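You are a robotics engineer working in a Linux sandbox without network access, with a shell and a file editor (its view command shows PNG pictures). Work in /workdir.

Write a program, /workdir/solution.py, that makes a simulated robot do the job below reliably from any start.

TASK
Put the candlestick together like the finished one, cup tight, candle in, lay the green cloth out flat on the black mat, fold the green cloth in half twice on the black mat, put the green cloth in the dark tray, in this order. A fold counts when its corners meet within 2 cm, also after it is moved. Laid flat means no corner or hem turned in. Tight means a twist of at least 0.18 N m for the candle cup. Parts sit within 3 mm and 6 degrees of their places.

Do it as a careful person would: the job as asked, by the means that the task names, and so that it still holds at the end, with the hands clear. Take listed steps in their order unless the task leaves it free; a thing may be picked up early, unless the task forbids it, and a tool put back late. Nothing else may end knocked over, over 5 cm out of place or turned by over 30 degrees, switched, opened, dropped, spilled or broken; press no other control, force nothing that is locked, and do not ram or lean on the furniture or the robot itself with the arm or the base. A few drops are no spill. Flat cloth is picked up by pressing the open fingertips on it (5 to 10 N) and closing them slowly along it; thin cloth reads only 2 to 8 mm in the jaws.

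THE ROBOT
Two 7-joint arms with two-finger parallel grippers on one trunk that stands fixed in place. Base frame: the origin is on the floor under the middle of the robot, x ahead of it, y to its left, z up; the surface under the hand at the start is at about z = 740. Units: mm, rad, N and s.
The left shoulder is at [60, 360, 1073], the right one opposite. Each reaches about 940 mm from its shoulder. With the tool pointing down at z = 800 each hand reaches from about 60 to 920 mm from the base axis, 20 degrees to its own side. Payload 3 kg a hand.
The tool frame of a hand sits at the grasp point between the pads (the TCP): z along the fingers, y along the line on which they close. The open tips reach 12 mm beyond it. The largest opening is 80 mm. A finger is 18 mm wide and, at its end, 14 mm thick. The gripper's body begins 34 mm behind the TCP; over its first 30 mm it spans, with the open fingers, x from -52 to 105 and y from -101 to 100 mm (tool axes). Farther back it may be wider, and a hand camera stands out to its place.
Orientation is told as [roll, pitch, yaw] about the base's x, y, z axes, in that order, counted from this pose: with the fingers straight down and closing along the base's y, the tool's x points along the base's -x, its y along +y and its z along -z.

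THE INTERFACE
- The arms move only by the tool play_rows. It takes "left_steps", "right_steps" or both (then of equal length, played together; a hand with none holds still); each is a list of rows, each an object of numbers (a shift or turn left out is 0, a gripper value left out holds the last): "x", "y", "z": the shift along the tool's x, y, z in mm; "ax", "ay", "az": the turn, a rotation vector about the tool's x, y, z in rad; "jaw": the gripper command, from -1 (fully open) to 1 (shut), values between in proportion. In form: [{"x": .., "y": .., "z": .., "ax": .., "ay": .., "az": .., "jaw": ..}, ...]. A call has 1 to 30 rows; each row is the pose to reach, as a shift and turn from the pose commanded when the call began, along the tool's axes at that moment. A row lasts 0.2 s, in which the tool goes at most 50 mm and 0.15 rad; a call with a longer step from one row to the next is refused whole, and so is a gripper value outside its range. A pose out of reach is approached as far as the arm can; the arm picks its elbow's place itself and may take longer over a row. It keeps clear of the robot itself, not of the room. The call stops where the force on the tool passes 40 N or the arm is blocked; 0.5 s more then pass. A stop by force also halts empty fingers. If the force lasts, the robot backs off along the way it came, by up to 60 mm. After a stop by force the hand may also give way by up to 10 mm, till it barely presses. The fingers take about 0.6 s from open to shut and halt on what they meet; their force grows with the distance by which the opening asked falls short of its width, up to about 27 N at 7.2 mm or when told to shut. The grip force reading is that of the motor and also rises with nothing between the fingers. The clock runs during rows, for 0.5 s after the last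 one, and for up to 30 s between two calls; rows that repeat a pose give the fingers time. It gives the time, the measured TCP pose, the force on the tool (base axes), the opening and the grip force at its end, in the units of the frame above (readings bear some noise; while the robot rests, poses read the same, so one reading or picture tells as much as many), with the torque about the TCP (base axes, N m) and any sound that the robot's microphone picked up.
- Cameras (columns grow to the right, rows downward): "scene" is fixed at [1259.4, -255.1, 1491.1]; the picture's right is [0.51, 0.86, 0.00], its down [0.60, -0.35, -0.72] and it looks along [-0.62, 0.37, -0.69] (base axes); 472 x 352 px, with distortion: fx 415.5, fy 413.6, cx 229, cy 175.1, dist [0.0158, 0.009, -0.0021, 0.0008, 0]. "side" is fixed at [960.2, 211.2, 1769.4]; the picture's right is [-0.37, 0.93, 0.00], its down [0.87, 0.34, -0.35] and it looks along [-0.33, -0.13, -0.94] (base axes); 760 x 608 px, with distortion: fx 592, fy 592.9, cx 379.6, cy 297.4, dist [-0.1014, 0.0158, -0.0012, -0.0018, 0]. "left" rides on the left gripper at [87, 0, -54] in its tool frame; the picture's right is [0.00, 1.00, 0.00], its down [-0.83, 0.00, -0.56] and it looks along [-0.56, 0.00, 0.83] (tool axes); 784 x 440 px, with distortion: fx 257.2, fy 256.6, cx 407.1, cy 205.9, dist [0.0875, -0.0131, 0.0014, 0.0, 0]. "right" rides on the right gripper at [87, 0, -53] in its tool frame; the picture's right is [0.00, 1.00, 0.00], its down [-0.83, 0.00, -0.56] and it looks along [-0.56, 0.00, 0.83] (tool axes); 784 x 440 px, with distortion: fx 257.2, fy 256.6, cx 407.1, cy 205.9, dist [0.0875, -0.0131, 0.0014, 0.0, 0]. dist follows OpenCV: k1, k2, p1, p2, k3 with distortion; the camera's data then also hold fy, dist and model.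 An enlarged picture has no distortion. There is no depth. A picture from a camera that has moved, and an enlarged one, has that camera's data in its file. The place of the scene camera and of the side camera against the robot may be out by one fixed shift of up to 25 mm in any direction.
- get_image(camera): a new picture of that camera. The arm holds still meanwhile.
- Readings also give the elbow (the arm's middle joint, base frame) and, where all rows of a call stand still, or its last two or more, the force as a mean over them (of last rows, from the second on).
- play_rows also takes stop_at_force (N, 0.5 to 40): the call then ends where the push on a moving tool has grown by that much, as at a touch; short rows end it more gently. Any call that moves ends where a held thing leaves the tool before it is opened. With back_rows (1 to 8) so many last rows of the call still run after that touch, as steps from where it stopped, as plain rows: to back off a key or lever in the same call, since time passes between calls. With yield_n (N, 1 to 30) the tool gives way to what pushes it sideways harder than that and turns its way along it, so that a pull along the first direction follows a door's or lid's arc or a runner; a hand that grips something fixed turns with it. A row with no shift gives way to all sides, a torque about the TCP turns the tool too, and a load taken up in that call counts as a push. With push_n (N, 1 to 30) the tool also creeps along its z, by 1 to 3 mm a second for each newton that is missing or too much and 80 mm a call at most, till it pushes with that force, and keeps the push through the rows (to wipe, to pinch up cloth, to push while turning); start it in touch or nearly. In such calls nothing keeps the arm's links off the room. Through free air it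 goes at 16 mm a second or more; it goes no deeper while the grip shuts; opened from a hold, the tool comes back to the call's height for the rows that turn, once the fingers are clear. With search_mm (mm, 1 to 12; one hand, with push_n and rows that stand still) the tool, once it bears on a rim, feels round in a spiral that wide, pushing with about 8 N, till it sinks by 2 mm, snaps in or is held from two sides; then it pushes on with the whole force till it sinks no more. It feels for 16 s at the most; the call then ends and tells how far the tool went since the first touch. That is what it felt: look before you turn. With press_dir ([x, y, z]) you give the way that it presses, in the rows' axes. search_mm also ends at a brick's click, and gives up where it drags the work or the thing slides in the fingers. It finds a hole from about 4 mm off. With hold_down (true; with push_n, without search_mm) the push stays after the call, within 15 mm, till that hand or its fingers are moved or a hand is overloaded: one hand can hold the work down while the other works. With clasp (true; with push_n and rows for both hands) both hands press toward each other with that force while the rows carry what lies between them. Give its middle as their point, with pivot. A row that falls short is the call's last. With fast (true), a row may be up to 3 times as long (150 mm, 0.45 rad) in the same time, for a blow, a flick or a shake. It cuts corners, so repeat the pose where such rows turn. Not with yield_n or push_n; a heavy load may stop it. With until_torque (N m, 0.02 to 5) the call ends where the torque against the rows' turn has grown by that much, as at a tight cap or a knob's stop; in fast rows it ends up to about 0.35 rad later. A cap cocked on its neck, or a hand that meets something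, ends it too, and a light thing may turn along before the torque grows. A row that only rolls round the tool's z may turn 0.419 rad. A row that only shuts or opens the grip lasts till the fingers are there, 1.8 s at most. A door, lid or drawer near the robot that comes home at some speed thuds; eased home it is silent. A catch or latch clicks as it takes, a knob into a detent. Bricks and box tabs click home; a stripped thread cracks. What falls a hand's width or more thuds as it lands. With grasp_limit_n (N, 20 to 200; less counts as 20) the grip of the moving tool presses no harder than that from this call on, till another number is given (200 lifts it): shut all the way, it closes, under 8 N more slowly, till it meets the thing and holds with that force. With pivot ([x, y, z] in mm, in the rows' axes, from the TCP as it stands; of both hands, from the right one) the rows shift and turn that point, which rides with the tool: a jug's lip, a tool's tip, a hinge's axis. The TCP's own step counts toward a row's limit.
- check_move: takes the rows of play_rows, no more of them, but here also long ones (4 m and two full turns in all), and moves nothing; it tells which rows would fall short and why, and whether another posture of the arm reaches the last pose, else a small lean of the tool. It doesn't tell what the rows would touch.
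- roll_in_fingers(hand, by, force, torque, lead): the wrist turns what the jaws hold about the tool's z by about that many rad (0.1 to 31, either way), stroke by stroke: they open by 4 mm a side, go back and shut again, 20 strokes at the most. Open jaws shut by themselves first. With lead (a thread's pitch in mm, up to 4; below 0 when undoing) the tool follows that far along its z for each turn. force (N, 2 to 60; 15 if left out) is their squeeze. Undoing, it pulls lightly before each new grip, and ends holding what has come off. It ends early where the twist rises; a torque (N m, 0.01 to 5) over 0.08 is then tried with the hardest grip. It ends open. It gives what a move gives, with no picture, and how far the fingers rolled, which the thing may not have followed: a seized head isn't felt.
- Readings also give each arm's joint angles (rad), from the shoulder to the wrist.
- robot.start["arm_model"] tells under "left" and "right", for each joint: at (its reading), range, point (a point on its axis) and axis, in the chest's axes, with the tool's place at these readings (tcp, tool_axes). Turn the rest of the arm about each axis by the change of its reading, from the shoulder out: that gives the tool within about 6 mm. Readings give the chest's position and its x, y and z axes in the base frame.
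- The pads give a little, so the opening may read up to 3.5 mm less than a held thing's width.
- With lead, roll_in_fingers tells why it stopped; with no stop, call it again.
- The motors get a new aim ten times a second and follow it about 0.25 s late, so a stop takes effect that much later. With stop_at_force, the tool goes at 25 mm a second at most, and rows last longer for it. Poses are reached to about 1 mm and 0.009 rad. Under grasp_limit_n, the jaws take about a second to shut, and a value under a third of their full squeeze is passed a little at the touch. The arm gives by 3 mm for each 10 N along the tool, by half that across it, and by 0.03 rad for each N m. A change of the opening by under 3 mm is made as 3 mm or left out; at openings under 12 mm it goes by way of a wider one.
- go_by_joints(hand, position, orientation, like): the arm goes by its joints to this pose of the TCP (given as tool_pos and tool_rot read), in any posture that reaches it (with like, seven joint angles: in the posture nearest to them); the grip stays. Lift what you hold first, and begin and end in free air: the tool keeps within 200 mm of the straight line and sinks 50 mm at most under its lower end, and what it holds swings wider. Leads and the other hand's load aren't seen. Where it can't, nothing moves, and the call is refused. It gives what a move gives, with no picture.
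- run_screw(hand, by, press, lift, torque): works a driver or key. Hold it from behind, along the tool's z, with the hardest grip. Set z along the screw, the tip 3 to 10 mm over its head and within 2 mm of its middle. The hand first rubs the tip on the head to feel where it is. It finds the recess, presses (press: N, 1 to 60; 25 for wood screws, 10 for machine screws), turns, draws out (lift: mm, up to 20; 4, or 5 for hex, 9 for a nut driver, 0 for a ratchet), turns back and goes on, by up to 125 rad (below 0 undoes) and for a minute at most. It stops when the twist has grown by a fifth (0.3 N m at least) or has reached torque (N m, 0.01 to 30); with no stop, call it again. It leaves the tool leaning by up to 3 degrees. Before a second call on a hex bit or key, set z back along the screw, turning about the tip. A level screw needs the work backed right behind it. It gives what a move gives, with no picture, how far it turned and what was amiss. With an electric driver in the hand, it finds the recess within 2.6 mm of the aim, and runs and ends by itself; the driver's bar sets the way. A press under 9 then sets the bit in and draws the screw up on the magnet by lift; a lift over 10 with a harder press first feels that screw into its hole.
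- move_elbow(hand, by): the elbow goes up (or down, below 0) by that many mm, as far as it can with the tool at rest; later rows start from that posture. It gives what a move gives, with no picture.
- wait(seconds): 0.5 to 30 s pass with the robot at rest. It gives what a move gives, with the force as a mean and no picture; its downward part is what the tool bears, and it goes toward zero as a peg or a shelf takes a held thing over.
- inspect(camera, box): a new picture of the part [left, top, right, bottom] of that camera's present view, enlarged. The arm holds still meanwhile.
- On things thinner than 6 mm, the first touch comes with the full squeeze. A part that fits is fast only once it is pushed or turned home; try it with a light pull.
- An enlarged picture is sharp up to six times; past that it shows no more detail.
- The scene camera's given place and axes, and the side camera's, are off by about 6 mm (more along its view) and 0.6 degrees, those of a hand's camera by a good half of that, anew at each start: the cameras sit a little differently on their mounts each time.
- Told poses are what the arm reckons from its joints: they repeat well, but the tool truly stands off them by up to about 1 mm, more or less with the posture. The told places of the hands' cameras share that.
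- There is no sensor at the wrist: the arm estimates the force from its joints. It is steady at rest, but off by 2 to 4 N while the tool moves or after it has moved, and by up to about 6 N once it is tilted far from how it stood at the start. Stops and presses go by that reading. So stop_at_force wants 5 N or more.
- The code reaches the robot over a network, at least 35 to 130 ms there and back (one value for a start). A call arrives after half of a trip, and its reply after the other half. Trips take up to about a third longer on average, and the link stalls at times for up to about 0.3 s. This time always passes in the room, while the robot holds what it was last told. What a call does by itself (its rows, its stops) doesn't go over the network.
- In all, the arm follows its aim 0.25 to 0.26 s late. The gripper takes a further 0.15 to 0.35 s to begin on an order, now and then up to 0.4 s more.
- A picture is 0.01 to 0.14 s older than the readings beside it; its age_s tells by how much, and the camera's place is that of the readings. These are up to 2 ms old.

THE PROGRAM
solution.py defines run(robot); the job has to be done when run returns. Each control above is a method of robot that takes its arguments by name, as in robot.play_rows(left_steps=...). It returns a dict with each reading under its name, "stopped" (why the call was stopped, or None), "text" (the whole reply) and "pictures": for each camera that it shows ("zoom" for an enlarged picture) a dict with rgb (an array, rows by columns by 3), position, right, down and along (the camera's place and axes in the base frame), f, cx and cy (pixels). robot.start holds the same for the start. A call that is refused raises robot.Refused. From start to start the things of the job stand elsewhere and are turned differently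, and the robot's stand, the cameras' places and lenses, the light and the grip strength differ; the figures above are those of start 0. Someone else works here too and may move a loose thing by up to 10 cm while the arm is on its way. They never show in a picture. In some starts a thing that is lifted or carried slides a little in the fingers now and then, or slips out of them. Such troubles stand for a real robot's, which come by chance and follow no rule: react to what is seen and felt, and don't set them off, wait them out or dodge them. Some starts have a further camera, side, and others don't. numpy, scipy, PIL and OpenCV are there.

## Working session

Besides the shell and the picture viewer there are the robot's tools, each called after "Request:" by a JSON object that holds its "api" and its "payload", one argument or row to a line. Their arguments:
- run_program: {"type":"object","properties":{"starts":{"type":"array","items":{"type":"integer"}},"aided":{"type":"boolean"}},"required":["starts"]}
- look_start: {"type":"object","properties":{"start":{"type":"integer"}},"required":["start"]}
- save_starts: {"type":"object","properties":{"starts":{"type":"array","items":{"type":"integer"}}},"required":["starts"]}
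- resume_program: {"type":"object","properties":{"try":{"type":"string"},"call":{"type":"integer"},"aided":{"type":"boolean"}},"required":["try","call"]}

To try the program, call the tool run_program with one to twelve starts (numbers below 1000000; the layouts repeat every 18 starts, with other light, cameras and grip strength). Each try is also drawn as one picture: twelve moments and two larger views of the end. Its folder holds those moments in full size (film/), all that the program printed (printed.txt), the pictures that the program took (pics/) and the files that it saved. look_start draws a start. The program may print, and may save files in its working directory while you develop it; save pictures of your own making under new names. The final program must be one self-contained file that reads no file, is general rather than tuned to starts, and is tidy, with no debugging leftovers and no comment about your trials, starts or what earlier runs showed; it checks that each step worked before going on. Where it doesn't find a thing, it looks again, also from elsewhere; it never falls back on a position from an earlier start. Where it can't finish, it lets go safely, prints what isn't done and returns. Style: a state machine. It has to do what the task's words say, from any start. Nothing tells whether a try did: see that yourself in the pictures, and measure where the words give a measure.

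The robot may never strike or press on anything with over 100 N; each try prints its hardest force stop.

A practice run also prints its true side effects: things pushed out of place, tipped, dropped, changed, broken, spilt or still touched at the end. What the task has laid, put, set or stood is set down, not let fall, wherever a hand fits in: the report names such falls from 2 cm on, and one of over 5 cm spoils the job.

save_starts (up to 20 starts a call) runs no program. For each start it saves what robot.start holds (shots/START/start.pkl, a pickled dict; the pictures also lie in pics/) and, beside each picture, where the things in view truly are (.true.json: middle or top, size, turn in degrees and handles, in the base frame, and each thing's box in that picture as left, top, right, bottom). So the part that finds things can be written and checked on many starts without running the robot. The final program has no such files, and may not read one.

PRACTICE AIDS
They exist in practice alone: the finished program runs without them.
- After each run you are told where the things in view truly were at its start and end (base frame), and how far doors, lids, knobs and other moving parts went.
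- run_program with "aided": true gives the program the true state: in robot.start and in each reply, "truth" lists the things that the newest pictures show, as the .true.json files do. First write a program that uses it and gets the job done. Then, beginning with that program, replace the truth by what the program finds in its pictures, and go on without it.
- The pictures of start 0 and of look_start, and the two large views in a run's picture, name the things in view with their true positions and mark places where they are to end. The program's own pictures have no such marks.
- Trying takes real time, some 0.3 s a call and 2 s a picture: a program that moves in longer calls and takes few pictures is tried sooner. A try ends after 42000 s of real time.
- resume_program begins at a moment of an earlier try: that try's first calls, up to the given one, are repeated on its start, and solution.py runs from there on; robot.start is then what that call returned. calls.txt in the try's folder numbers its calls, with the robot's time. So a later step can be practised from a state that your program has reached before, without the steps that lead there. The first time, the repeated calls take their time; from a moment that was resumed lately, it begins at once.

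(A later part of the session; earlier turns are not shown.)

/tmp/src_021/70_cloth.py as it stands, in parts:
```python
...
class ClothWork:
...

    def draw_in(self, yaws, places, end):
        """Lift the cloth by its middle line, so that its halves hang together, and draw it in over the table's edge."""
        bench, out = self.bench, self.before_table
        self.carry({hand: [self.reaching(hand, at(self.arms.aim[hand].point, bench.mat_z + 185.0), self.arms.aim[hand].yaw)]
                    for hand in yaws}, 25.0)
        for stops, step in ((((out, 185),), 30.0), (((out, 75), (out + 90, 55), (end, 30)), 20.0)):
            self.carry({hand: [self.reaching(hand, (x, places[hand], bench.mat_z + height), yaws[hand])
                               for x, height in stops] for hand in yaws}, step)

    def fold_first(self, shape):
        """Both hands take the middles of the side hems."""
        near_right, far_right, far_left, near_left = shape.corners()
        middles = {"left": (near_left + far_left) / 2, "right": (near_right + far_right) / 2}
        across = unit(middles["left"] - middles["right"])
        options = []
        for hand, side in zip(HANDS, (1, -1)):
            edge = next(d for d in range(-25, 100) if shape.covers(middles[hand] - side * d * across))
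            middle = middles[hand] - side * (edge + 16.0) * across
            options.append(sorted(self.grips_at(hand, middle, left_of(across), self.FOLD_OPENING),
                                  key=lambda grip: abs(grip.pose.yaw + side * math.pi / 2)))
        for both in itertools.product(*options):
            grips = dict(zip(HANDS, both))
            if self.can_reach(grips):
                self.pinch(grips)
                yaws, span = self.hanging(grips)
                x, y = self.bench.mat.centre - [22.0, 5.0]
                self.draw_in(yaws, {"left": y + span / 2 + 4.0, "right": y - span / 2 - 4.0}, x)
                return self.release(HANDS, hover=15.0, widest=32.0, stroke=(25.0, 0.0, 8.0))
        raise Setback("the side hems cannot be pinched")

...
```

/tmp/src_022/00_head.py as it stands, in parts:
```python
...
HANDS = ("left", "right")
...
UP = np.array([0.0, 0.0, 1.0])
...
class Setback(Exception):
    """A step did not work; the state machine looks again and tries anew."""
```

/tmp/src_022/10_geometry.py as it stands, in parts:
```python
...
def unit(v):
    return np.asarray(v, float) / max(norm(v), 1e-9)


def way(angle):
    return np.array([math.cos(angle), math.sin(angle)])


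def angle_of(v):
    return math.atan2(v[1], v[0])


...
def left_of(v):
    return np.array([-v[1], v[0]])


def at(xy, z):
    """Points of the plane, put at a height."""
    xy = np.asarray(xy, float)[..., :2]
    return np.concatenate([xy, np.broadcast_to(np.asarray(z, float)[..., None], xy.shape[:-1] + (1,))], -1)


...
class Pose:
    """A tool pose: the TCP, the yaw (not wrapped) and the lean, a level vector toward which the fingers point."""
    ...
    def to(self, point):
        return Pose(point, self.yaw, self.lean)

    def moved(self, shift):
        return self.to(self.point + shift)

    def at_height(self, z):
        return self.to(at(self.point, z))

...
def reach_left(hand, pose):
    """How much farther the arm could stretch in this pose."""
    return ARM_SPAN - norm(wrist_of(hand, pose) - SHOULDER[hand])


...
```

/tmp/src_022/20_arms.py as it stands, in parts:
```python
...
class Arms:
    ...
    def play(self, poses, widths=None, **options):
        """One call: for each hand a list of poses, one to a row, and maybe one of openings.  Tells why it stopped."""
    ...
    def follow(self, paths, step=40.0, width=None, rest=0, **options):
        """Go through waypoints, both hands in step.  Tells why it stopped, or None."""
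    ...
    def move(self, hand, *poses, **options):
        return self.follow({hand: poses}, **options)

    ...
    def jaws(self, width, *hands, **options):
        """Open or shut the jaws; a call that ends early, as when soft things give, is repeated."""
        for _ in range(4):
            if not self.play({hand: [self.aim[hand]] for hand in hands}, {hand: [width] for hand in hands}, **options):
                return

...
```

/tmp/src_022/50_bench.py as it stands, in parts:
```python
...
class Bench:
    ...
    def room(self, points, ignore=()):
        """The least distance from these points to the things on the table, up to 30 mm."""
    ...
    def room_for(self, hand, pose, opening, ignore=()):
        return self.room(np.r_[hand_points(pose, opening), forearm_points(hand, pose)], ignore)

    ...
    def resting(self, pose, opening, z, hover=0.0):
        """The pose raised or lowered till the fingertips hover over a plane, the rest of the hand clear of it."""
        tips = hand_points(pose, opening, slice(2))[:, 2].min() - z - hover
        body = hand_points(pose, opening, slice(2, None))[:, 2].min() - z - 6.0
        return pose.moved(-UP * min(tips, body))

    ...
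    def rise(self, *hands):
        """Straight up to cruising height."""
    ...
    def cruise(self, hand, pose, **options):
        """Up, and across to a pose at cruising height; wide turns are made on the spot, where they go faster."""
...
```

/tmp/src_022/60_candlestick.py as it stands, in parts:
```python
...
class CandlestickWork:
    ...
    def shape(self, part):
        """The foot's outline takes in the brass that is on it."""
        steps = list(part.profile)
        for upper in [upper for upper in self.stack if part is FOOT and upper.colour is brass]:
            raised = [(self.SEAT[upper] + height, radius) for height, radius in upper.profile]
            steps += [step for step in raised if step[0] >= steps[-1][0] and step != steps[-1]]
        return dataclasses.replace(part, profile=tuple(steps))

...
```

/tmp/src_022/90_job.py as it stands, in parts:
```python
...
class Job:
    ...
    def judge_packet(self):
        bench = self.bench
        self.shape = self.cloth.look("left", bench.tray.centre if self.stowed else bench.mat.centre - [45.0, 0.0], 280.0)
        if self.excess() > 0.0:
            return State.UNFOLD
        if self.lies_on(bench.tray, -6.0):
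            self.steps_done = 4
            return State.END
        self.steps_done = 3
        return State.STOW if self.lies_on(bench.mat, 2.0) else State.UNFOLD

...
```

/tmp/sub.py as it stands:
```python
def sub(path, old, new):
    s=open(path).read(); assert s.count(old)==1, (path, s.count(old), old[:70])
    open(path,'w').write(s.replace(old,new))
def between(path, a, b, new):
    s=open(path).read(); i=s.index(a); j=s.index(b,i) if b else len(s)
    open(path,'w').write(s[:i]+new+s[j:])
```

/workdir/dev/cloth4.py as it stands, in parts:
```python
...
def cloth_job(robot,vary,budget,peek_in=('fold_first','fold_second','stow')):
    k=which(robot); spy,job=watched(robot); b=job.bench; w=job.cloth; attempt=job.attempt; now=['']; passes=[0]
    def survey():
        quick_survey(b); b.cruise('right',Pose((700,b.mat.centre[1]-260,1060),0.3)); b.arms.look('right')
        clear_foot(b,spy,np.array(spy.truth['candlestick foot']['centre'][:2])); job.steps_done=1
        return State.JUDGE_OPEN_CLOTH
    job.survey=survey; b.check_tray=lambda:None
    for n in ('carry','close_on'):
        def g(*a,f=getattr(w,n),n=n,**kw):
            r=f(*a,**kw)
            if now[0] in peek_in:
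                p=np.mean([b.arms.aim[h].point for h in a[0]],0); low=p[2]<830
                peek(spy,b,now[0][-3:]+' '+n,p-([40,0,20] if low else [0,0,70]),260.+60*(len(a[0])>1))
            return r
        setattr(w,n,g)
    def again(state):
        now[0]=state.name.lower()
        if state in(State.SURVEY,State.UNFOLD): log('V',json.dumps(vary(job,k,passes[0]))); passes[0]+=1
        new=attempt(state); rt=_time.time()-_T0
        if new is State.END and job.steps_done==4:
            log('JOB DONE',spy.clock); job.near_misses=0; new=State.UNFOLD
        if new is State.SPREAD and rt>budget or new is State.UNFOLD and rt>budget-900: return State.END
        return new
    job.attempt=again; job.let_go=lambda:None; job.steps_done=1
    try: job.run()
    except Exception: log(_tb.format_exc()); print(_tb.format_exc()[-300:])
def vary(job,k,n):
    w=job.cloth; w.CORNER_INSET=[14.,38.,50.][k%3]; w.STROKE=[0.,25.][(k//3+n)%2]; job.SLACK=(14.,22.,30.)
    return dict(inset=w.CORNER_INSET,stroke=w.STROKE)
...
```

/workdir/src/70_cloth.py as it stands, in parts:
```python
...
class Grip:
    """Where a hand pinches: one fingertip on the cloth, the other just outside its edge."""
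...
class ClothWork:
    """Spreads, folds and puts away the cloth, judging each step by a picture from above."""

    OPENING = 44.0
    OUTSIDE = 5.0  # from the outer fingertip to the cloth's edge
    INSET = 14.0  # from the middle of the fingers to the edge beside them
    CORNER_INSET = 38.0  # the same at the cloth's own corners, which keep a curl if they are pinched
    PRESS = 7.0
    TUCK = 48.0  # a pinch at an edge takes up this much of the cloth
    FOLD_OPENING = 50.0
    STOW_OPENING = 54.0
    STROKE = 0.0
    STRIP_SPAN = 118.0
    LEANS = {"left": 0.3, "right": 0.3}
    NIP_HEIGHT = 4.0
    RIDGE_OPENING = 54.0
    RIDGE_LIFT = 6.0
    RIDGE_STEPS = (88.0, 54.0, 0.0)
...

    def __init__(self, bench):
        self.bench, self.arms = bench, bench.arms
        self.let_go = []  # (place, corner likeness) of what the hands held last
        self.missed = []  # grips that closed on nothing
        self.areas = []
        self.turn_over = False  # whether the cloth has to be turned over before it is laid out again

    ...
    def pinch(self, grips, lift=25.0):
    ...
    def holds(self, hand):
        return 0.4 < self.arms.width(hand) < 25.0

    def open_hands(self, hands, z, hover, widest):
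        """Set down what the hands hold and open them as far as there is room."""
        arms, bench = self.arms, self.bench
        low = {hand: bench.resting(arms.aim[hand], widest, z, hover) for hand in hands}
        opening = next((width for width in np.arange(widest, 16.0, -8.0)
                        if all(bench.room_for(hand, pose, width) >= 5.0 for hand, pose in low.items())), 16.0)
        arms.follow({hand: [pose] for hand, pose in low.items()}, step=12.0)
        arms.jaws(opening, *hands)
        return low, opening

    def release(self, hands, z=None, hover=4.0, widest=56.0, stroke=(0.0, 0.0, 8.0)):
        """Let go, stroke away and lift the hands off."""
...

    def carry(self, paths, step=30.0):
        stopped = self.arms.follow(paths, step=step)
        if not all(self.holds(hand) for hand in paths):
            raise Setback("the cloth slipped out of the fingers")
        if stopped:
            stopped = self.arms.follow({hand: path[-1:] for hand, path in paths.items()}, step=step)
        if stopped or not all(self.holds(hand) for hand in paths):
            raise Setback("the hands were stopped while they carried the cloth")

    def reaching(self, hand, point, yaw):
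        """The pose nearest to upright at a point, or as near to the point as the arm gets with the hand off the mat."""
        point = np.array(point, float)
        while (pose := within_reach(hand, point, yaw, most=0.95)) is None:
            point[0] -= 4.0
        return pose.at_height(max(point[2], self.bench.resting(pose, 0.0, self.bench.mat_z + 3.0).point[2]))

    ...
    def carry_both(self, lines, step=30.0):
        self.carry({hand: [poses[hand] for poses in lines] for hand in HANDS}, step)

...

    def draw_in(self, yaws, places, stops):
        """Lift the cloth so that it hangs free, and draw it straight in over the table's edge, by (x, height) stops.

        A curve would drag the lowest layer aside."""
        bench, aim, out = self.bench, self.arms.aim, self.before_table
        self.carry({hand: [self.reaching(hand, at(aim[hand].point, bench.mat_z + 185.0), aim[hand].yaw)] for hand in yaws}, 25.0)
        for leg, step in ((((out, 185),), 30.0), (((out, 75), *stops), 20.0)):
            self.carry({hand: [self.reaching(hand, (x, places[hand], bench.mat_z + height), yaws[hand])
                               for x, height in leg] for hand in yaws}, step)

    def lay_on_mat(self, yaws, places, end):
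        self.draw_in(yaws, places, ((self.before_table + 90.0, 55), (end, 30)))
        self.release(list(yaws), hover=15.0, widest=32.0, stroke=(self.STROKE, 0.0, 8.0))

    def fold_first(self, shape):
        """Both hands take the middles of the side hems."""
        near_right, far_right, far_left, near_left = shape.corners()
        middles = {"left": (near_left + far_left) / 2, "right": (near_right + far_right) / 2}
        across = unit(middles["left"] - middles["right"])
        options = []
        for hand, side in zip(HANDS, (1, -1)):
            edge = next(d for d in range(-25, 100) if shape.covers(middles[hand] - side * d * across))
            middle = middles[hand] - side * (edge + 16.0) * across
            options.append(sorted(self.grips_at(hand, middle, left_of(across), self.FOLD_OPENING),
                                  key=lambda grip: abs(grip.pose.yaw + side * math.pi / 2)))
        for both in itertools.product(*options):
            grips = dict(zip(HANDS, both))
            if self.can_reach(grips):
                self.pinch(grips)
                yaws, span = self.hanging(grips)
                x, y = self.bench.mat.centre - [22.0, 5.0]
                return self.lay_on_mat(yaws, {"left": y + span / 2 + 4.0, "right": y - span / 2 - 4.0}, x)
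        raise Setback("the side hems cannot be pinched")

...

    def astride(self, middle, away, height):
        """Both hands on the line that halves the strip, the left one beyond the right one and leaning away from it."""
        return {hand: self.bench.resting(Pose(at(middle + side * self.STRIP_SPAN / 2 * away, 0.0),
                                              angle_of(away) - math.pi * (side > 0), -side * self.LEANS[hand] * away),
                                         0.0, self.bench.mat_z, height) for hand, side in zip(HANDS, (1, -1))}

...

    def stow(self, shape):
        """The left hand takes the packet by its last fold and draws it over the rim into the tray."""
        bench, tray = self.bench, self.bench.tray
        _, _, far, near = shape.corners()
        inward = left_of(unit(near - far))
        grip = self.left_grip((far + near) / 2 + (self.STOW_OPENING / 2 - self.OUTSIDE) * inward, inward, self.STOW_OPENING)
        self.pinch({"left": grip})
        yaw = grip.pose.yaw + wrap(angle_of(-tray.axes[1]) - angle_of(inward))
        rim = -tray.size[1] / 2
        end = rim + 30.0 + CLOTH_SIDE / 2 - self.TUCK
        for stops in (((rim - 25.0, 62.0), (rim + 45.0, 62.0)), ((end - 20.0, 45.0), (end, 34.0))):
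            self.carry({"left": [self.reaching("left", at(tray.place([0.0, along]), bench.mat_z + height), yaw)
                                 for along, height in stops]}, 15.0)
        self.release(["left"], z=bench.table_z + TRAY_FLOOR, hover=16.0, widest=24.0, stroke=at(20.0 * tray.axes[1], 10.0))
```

```bash
cd /workdir; cp -r src /tmp/src_028; cat > /tmp/e.py <<'E'
exec(open('/workdir/tools/sub.py').read())
P='/workdir/src/70_cloth.py'
between(P,'''    FOLD_OPENING = 50.0''','''    def __init__(self, bench):''','''    FOLD_OPENING = 46.0
    FOLD_INSET = 26.0  # nearer to the hem, the pinch may catch a slanting wrinkle
    STOW_OPENING = 54.0
    NIP_OPENING = 54.0
    NIP_HEIGHT = 4.0
    RIDGE_PLACES = (49.0, 22.0, -10.0, -45.0)  # from the strip's middle toward its fold
    ASTRIDE = {"left": (64.0, 0.1), "right": (-54.0, -0.5)}  # each hand's place, counted likewise, and its lean
    LAYING = ((-230.0, 140.0), (-175.0, 128.0), (-120.0, 105.0), (-70.0, 62.0), (-28.0, 25.0), (0.0, 18.0))

''')
sub(P,"(edge + 16.0) * across","(edge + self.FOLD_INSET) * across")
between(P,"    def lay_on_mat(","    def fold_first(","")
sub(P,'''                return self.lay_on_mat(yaws, {"left": y + span / 2 + 4.0, "right": y - span / 2 - 4.0}, x)''',
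'''                self.draw_in(yaws, {"left": y + span / 2 + 4.0, "right": y - span / 2 - 4.0}, x)
                return self.release(HANDS, hover=15.0, widest=32.0)''')
between(P,"    def draw_in(","    def fold_first(",'''    def draw_in(self, yaws, places, end):
        """Lift the cloth so that it hangs free, and draw it straight in over the table's edge.

        A curve would drag the lower layer aside."""
        z, aim, out = self.bench.mat_z, self.arms.aim, self.before_table
        self.carry({hand: [self.reaching(hand, at(aim[hand].point, z + 185.0), aim[hand].yaw)] for hand in HANDS}, 25.0)
        for leg, step in ((((out, 185),), 30.0), (((out, 75), (out + 90, 55), (end, 30)), 20.0)):
            self.carry({hand: [self.reaching(hand, (x, places[hand], z + height), yaws[hand]) for x, height in leg]
                        for hand in HANDS}, step)

''')
between(P,"    def astride(","    def stow(",'''    def across_strip(self, middle, away, place, lean, height):
        """A pose on the line that halves the strip, with the hand's camera on the side that it leans to."""
        pose = Pose(at(middle + place * away, 0.0), angle_of(away) - math.pi * (lean >= 0.0), -lean * away)
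        return self.bench.resting(pose, 0.0, self.bench.mat_z, height)

    def astride(self, middle, away, height):
        """Both hands on that line, the left one beyond the right one; they lean apart to have room."""
        return {hand: self.across_strip(middle, away, *self.ASTRIDE[hand], height) for hand in HANDS}

    def nip(self, hand, pose):
        """Take a ridge that stands already, without rubbing on the upper layer."""
        arms = self.arms
        if arms.move(hand, pose.moved(UP * 10.0), step=25.0) or arms.fell_short or arms.move(hand, pose, step=6.0):
            raise Setback("the way down to the cloth was blocked")
        shares = np.array([1.0, 0.75, 0.5, 0.25, 0.0])
        arms.play({hand: [pose] * len(shares)}, {hand: shares * self.NIP_OPENING})
        arms.jaws(0.0, hand)
        if not self.holds(hand):
            raise Setback("the fingers closed on nothing")

    def raise_ridge(self, middle, away):
        """On the strip's open side a pinch would raise the upper layer alone.  So the left hand raises a ridge where
        the layers are joined and works it across."""
        first, *others = self.RIDGE_PLACES
        grip = Grip(self.across_strip(middle, away, first, 0.0, 0.0), left_of(away), self.FOLD_OPENING, 0.0)
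        self.pinch({"left": grip}, 10.0)
        for place in others:
            self.arms.jaws(self.NIP_OPENING, "left")
            self.nip("left", self.across_strip(middle, away, place, 0.0, self.NIP_HEIGHT))
            self.carry({"left": [self.arms.aim["left"].moved(UP * 6.0)]}, 6.0)
        self.arms.jaws(self.NIP_OPENING, "left")

    def fold_second(self, shape):
        """Both hands hold the strip up by its middle and lay it down with the fold toward the tray."""
        arms, bench = self.arms, self.bench
        corners = np.array(shape.corners())
        middle, away = corners.mean(0), unit(corners[[1, 2]].sum(0) - corners[[0, 3]].sum(0))
        self.raise_ridge(middle, away)
        ends = self.astride(middle, away, self.NIP_HEIGHT)
        self.nip("left", ends["left"])
        beside = ends["right"].moved([0.0, -170.0, 0.0])
        bench.cruise("right", beside.at_height(bench.table_z + bench.CRUISE), width=self.NIP_OPENING)
        arms.move("right", beside.moved(UP * 110.0), ends["right"].moved(UP * 60.0))
        self.nip("right", ends["right"])
        end = bench.mat.centre + [-92.0, 80.0]
        while reach_left("right", self.astride(end, way(0.0), 15.0)["right"]) < 12.0:
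            end[1] -= 5.0
        lines = [self.astride(end + [0.0, along], way(0.0), height) for along, height in self.LAYING]
        self.carry_both([self.astride(middle, away, 165.0)], 25.0)
        self.carry_both([{hand: pose.moved(UP * 20.0) for hand, pose in lines[0].items()}], 25.0)
        self.carry_both(lines, 20.0)
        self.release(HANDS, hover=15.0, widest=32.0)

''')
between(P,"    def open_hands(","    def carry(",'''    def release(self, hands, z=None, hover=4.0, widest=56.0, stroke=None):
        """Set down what the hands hold, open them as far as there is room, maybe stroke away, and lift them off."""
        arms, bench = self.arms, self.bench
        z = bench.mat_z if z is None else z
        ends = {hand: bench.resting(arms.aim[hand], widest, z, hover) for hand in hands}
        opening = next((width for width in np.arange(widest, 16.0, -8.0)
                        if all(bench.room_for(hand, pose, width) >= 5.0 for hand, pose in ends.items())), 16.0)
        arms.follow({hand: [pose] for hand, pose in ends.items()}, step=12.0)
        arms.jaws(opening, *hands)
        for hand in hands if stroke is not None else ():
            end = self.reaching(hand, ends[hand].point + stroke, ends[hand].yaw)
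            ends[hand] = end.at_height(max(end.point[2], bench.resting(end, opening, z, hover).point[2]))
        arms.follow({hand: [end.moved(UP * up) for up in (0.0, 15.0, 55.0)] for hand, end in ends.items()}, step=15.0)
        bench.rise(*hands)

''')
P='/workdir/src/90_job.py'
sub(P,"bench.mat.centre - [45.0, 0.0], 280.0)","bench.mat.centre + [-88.0, 10.0], 290.0)")
E
python /tmp/e.py; cat tools/sub.py; cat tools/off.py | head -30; cat tools/dry_job.py
```

```text
def sub(path, old, new):
    s=open(path).read(); assert s.count(old)==1, (path, s.count(old), old[:70])
    open(path,'w').write(s.replace(old,new))
def between(path, a, b, new):
    s=open(path).read(); i=s.index(a); j=s.index(b,i) if b else len(s)
    open(path,'w').write(s[:i]+new+s[j:])
# offline helpers: exec the modules
import glob,pickle,json,sys,os
import numpy as np,cv2
sys.path.insert(0,'/workdir/tools')
from truth import things
for f in sorted(glob.glob('/workdir/src/*.py')): exec(compile(open(f).read(),f,'exec'))
np.set_printoptions(suppress=True,precision=2,linewidth=200)
def start(s): return pickle.load(open(f'/workdir/shots/{s}/start.pkl','rb'))
def loadview(path,camera=None):
    c=json.load(open(path.replace('.png','.json'))); c['rgb']=cv2.imread(path)[:,:,::-1]
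    return View(c,camera or os.path.basename(path)[4:-4])
def show(a): return np.ascontiguousarray(a[::-1,::-1])
def tile(ims,cols,path='/workdir/view/a.png',labels=None):
    ims=[np.ascontiguousarray(np.dstack([i]*3) if i.ndim==2 else i).astype(np.uint8) for i in ims]
    H=max(i.shape[0] for i in ims); W=max(i.shape[1] for i in ims)
    ims=[np.pad(i,((0,H-i.shape[0]),(0,W-i.shape[1]),(0,0))) for i in ims]
    for i,l in zip(ims,labels or []): cv2.putText(i,str(l),(3,13),0,0.42,(255,255,0),1)
    ims+=[ims[0]*0]*(-len(ims)%cols)
    cv2.imwrite(path,np.vstack([np.hstack(ims[i:i+cols]) for i in range(0,len(ims),cols)])[:,:,::-1])
import re
def cam_errors(run):
    l=[x for x in open(f'/workdir/runs/{run}/log.txt') if x.startswith('mat')][0]
    e=re.findall(r"'(left|right)': array\(\[([^\]]*)\]",l) or re.findall(r"'(left|right)': \(\[([^\]]*)\]",l)
    return {h:np.array([float(x) for x in v.split(',')])*[1,1,1,1e-3,1e-3,1e-3] for h,v in e}
def cloth_views(run):
    E=cam_errors(run); out=[]
    zs=[f for f in sorted(glob.glob(f'/workdir/runs/{run}/pics/*zoom.png')) if json.load(open(f.replace('.png','.json')))['position'][2]<1300]
    ls=[x for x in open(f'/workdir/runs/{run}/log.txt') if ' area ' in x]
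    for f,l in zip(zs,ls):
        out.append((l.split()[0],loadview(f,'right').correct(E['right']),np.array(eval(l[l.index('[['):l.index(']]')+2])),float(l.split()[-1])))
# whole job on the stand-in; the cloth is a drawn rectangle that jumps from step to step
exec(open('/workdir/tools/fake3.py').read())
for d in 'lib dbg stick1 full'.split(): exec(open(f'/workdir/dev/{d}.py').read())
import time
class Fake4(Fake3):
    clothy=False; V=0
    def put(s,x,y,a,b,t=0.03): s.rect=Rectangle(np.array([x,y+s.dy],float),np.array([a,b],float),t)
    def play_rows(s,**k):
        if not s.clothy: r=super().play_rows(**k)
        else:
            s.held=2.5; r=Fake.play_rows(s,**k); b=s.job.bench
            for h in HANDS:
                if h+'_steps' in k:
                    P=s.P[h]; w=r[h+'_width']; z=hand_points(P,w)[:,2].min()-742; room=b.room_for(h,P,w)
                    if s.V or z<-1 or room<4: print('  ',h[0],P.point.round(),round(P.yaw,2),P.lean,'w',round(w),'low',round(z),'room',round(room))
        r['clock']=round(s.t,1); return r
    def render(s,h,box=None):
        c=super().render(h,box); v=View(c,h); im=c['rgb']; yy,xx=np.mgrid[:440,:784]; G=v.on_plane(np.c_[xx.ravel(),yy.ravel()],746.).reshape(440,784,3)
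        m=s.rect.outside(G)<0; im[m]=(60,150,100); im[m&((s.rect.local(G)[...,0]+s.rect.size[0]/2)%48.7<9.5)]=(215,215,210); return c
for k in map(int,sys.argv[2:]):
    if os.path.exists('log.txt'): os.remove('log.txt')
    rng=np.random.default_rng(k); drops={} if k<18 else {p:rng.choice(p.falls) for p in rng.choice(np.array(PARTS[1:],object),2,replace=False)}
    r=Fake4(k%18,drops=drops,seed=k); r.V=int(sys.argv[1])>1; r.put(760,120,120,140,0.5); t=time.process_time()
    spy,job=watched(r); r.job=job; w=job.cloth; w.stretch=lambda *a:262.; seq=iter([(750,90,190,200,.3),(745,80,292,292)]*9); bad=[1]
    def after(name,then):
        f=getattr(w,name)
        def g(*a): r.clothy=True; print('CLOTH',name,round(r.t)); f(*a); then()
        setattr(w,name,g)
    after('open_further',lambda: r.put(*next(seq))); after('fold_first',lambda: r.put(686,85,150,296)); after('smooth',lambda:0)
    after("fold_second",lambda: r.put(690,55,152,152)); after('stow',lambda: r.put(755,392,*((170,175) if bad and bad.pop() else (152,152))))
    sh=w.shake_out; w.shake_out=lambda s,tips:(sh(s,tips),tips or r.put(760,120,150,170,0.5))
    if int(sys.argv[1]):
        job.survey(); job.steps_done=1; r.clothy=True; r.at={p:b+[0,-900,0] for p,b in r.at.items()}; job.bench.standing={'foot':[(np.array([610,-390+r.dy]),46,26),(np.array([610,-390+r.dy]),27,246)]}
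        job.survey=lambda:State.JUDGE_OPEN_CLOTH
    job.run(); os.rename('log.txt',f'log{k}.txt')
    print(k,job.steps_done,'sim',round(r.t),'calls',r.n,'cpu',round(time.process_time()-t),'site',r.at[FOOT][:2],[round(b[2]-740) for b in r.at.values()],{a:round(b) for a,b in r.worst.items() if b<12},flush=True)
```

```bash
cd /workdir; python - <<'E'
exec(open('/workdir/tools/sub.py').read())
between('/workdir/dev/cloth4.py','def vary(',None,'''def vary(job,k,n):
    w=job.cloth; w.FOLD_OPENING,w.FOLD_INSET=[(46.,26.),(50.,26.),(44.,8.)][(k+n)%3]; job.SLACK=(12.,20.,30.)
    return dict(opening=w.FOLD_OPENING,inset=w.FOLD_INSET)
def run(robot): cloth_job(robot,vary,4400)
''')
E
sed -i 's/job.survey=survey; b.check_tray=lambda:None/job.survey=survey; b.check_tray=lambda:None; job.TIME_LIMIT=9999./' dev/cloth4.py
sed -i 's/r.put(690,55,152,152)/r.put(672,105,152,152)/' tools/dry_job.py
mkdir -p /tmp/w; cd /tmp/w; timeout 250 python /workdir/tools/dry_job.py 1 0 3 2>&1 | tail -40; awk '/STATE fold_second/{f=1} f&&/play_rows/{print substr($0,1,230)} /STATE judge_packet/{if(f)exit}' log3.txt | tail -22
```

```text
CLOTH open_further 38
CLOTH open_further 67
CLOTH fold_first 98
CLOTH fold_second 128
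   reach! left [732.4 -60.1 913. ] -3.14 [-0.1  0. ] -6
   reach! left [732.4 -60.1 893. ] -3.14 [-0.1  0. ] -5
CLOTH stow 187
CLOTH open_further 242
CLOTH open_further 271
CLOTH fold_first 302
CLOTH fold_second 332
   reach! left [732.4 -60.1 913. ] -3.14 [-0.1  0. ] -6
   reach! left [732.4 -60.1 893. ] -3.14 [-0.1  0. ] -5
CLOTH stow 390
0 4 sim 417 calls 247 cpu 34 site [  786. -1071.] [0, 0, 0, 0, 0, 0, 0] {}
CLOTH open_further 39
CLOTH open_further 69
CLOTH fold_first 100
CLOTH fold_second 130
CLOTH stow 188
CLOTH open_further 243
CLOTH open_further 273
CLOTH fold_first 303
CLOTH fold_second 333
CLOTH stow 392
3 4 sim 419 calls 248 cpu 34 site [ 750. -954.] [0, 0, 0, 0, 0, 0, 0] {}
  #106 play_rows {} t=152.4 rt=48 |l n2 [np.float64(640.1868852226014), np.float64(184.34268018222627), np.float64(758.0)] [np.float64(0.0), np.float64(0.0), np.float64(-3.1146631382933387)] F[0.0, 0.0, 0.0] T[0.0, 0.0, 0.0] w54.0
  #107 play_rows {} t=154.0 rt=48 |l n5 [np.float64(640.1868852226014), np.float64(184.34268018222627), np.float64(758.0)] [np.float64(0.0), np.float64(0.0), np.float64(-3.1146631382933387)] F[0.0, 0.0, 0.0] T[0.0, 0.0, 0.0] w2.5 
  #108 play_rows {} t=154.8 rt=48 |l n1 [np.float64(640.1868852226014), np.float64(184.34268018222627), np.float64(758.0)] [np.float64(0.0), np.float64(0.0), np.float64(-3.1146631382933387)] F[0.0, 0.0, 0.0] T[0.0, 0.0, 0.0] w2.5 
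  #109 play_rows {} t=155.6 rt=48 |l n1 [np.float64(640.1868852226014), np.float64(184.34268018222627), np.float64(764.0)] [np.float64(0.0), np.float64(0.0), np.float64(-3.1146631382933387)] F[0.0, 0.0, 0.0] T[0.0, 0.0, 0.0] w2.5 
  #110 play_rows {} t=156.4 rt=48 |l n1 [np.float64(640.1868852226014), np.float64(184.34268018222627), np.float64(764.0)] [np.float64(0.0), np.float64(0.0), np.float64(-3.1146631382933387)] F[0.0, 0.0, 0.0] T[0.0, 0.0, 0.0] w54.0
  #111 play_rows {} t=158.0 rt=48 |l n5 [np.float64(749.1473642767879), np.float64(187.2776425809922), np.float64(768.9383841498046)] [np.float64(0.0), np.float64(-0.10000000000000009), np.float64(-3.1146631382933387)] F[0.0, 0.0,
  #112 play_rows {} t=159.0 rt=48 |l n2 [np.float64(749.1473642767879), np.float64(187.2776425809922), np.float64(758.9383841498046)] [np.float64(0.0), np.float64(-0.10000000000000009), np.float64(-3.1146631382933387)] F[0.0, 0.0,
  #113 play_rows {} t=160.6 rt=48 |l n5 [np.float64(749.1473642767879), np.float64(187.2776425809922), np.float64(758.9383841498046)] [np.float64(0.0), np.float64(-0.09999999999999987), np.float64(-3.1146631382933387)] F[0.0, 0.0,
  #114 play_rows {} t=161.4 rt=48 |l n1 [np.float64(749.1473642767879), np.float64(187.2776425809922), np.float64(758.9383841498046)] [np.float64(0.0), np.float64(-0.09999999999999987), np.float64(-3.1146631382933387)] F[0.0, 0.0,
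  #115 play_rows {} t=164.0 rt=48 |r n10 [np.float64(631.1901484199618), np.float64(14.10034383737397), np.float64(1060.0)] [np.float64(-6.938893903907228e-18), np.float64(-0.5000000000000002), np.float64(0.02692951529645438)] F[0
  #116 play_rows {} t=166.6 rt=48 |r n10 [np.float64(631.1901484199618), np.float64(184.10034383737394), np.float64(821.3252461287266)] [np.float64(-1.0408340855860843e-17), np.float64(-0.5000000000000004), np.float64(0.0269295152
  #117 play_rows {} t=167.6 rt=48 |r n2 [np.float64(631.1901484199618), np.float64(184.10034383737397), np.float64(771.3252461287266)] [np.float64(-1.3877787807814457e-17), np.float64(-0.5000000000000004), np.float64(0.02692951529
  #118 play_rows {} t=168.6 rt=48 |r n2 [np.float64(631.1901484199618), np.float64(184.100343837374), np.float64(761.3252461287266)] [np.float64(-1.9081958235744878e-17), np.float64(-0.5000000000000004), np.float64(0.0269295152964
  #119 play_rows {} t=170.2 rt=48 |r n5 [np.float64(631.1901484199618), np.float64(184.100343837374), np.float64(761.3252461287266)] [np.float64(-2.0816681711721685e-17), np.float64(-0.5000000000000004), np.float64(0.0269295152964
  #120 play_rows {} t=171.0 rt=48 |r n1 [np.float64(631.1901484199618), np.float64(184.100343837374), np.float64(761.3252461287266)] [np.float64(-2.0816681711721685e-17), np.float64(-0.5000000000000004), np.float64(0.0269295152964
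  #121 play_rows {} t=173.0 rt=48 |l n7 [np.float64(749.1473642767879), np.float64(187.2776425809922), np.float64(919.9383841498046)] [np.float64(0.0), np.float64(-0.09999999999999987), np.float64(-3.1146631382933387)] F[0.0, 0.0,
  #122 play_rows {} t=174.8 rt=48 |l n6 [np.float64(731.9205692357975), np.float64(40.0543619064874), np.float64(914.9383841498046)] [np.float64(0.0), np.float64(-0.09999999999999987), np.float64(3.141592653589793)] F[0.0, 0.0, 0.
  #123 play_rows {} t=178.6 rt=48 |l n16 [np.float64(731.9205692357976), np.float64(270.05436190648743), np.float64(772.9383841498046)] [np.float64(0.0), np.float64(-0.09999999999999987), np.float64(3.141592653589793)] F[0.0, 0.0,
  #124 play_rows {} t=179.4 rt=48 |l n1 [np.float64(731.9205692357976), np.float64(270.05436190648743), np.float64(769.9383841498046)] [np.float64(0.0), np.float64(-0.09999999999999987), np.float64(3.141592653589793)] F[0.0, 0.0, 
  #125 play_rows {} t=180.2 rt=48 |l n1 [np.float64(731.9205692357976), np.float64(270.05436190648743), np.float64(769.9383841498046)] [np.float64(0.0), np.float64(-0.09999999999999987), np.float64(3.141592653589793)] F[0.0, 0.0, 
  #126 play_rows {} t=181.8 rt=48 |l n5 [np.float64(731.9205692357976), np.float64(270.05436190648743), np.float64(824.9383841498046)] [np.float64(0.0), np.float64(-0.09999999999999987), np.float64(3.141592653589793)] F[0.0, 0.0, 
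  #127 play_rows {} t=183.8 rt=48 |l n7 [np.float64(731.9205692357976), np.float64(270.05436190648743), np.float64(1060.0)] [np.float64(0.0), np.float64(-0.09999999999999987), np.float64(3.141592653589793)] F[0.0, 0.0, 0.0] T[0.0,
```

```bash
cd /workdir; sed -i 's/end = bench.mat.centre + \[-92.0, 80.0\]/end = bench.mat.centre + [-94.0, 90.0]/; s/LAYING = ((-230.0, 140.0), (-175.0, 128.0), (-120.0, 105.0)/LAYING = ((-220.0, 138.0), (-168.0, 126.0), (-118.0, 104.0)/' src/70_cloth.py; sed -i 's/\[-88.0, 10.0\], 290.0/[-90.0, 25.0], 290.0/' src/90_job.py; cd /tmp/w; timeout 250 python /workdir/tools/dry_job.py 1 0 2>&1 | tail -12; cd /workdir; python tools/build.py lib dbg stick1 full cloth4
```

```text
CLOTH open_further 38
CLOTH open_further 67
CLOTH fold_first 98
CLOTH fold_second 128
CLOTH stow 187
CLOTH open_further 242
CLOTH open_further 271
CLOTH fold_first 302
CLOTH fold_second 332
CLOTH stow 391
0 4 sim 418 calls 247 cpu 35 site [  786. -1071.] [0, 0, 0, 0, 0, 0, 0] {}
2631 lines
```

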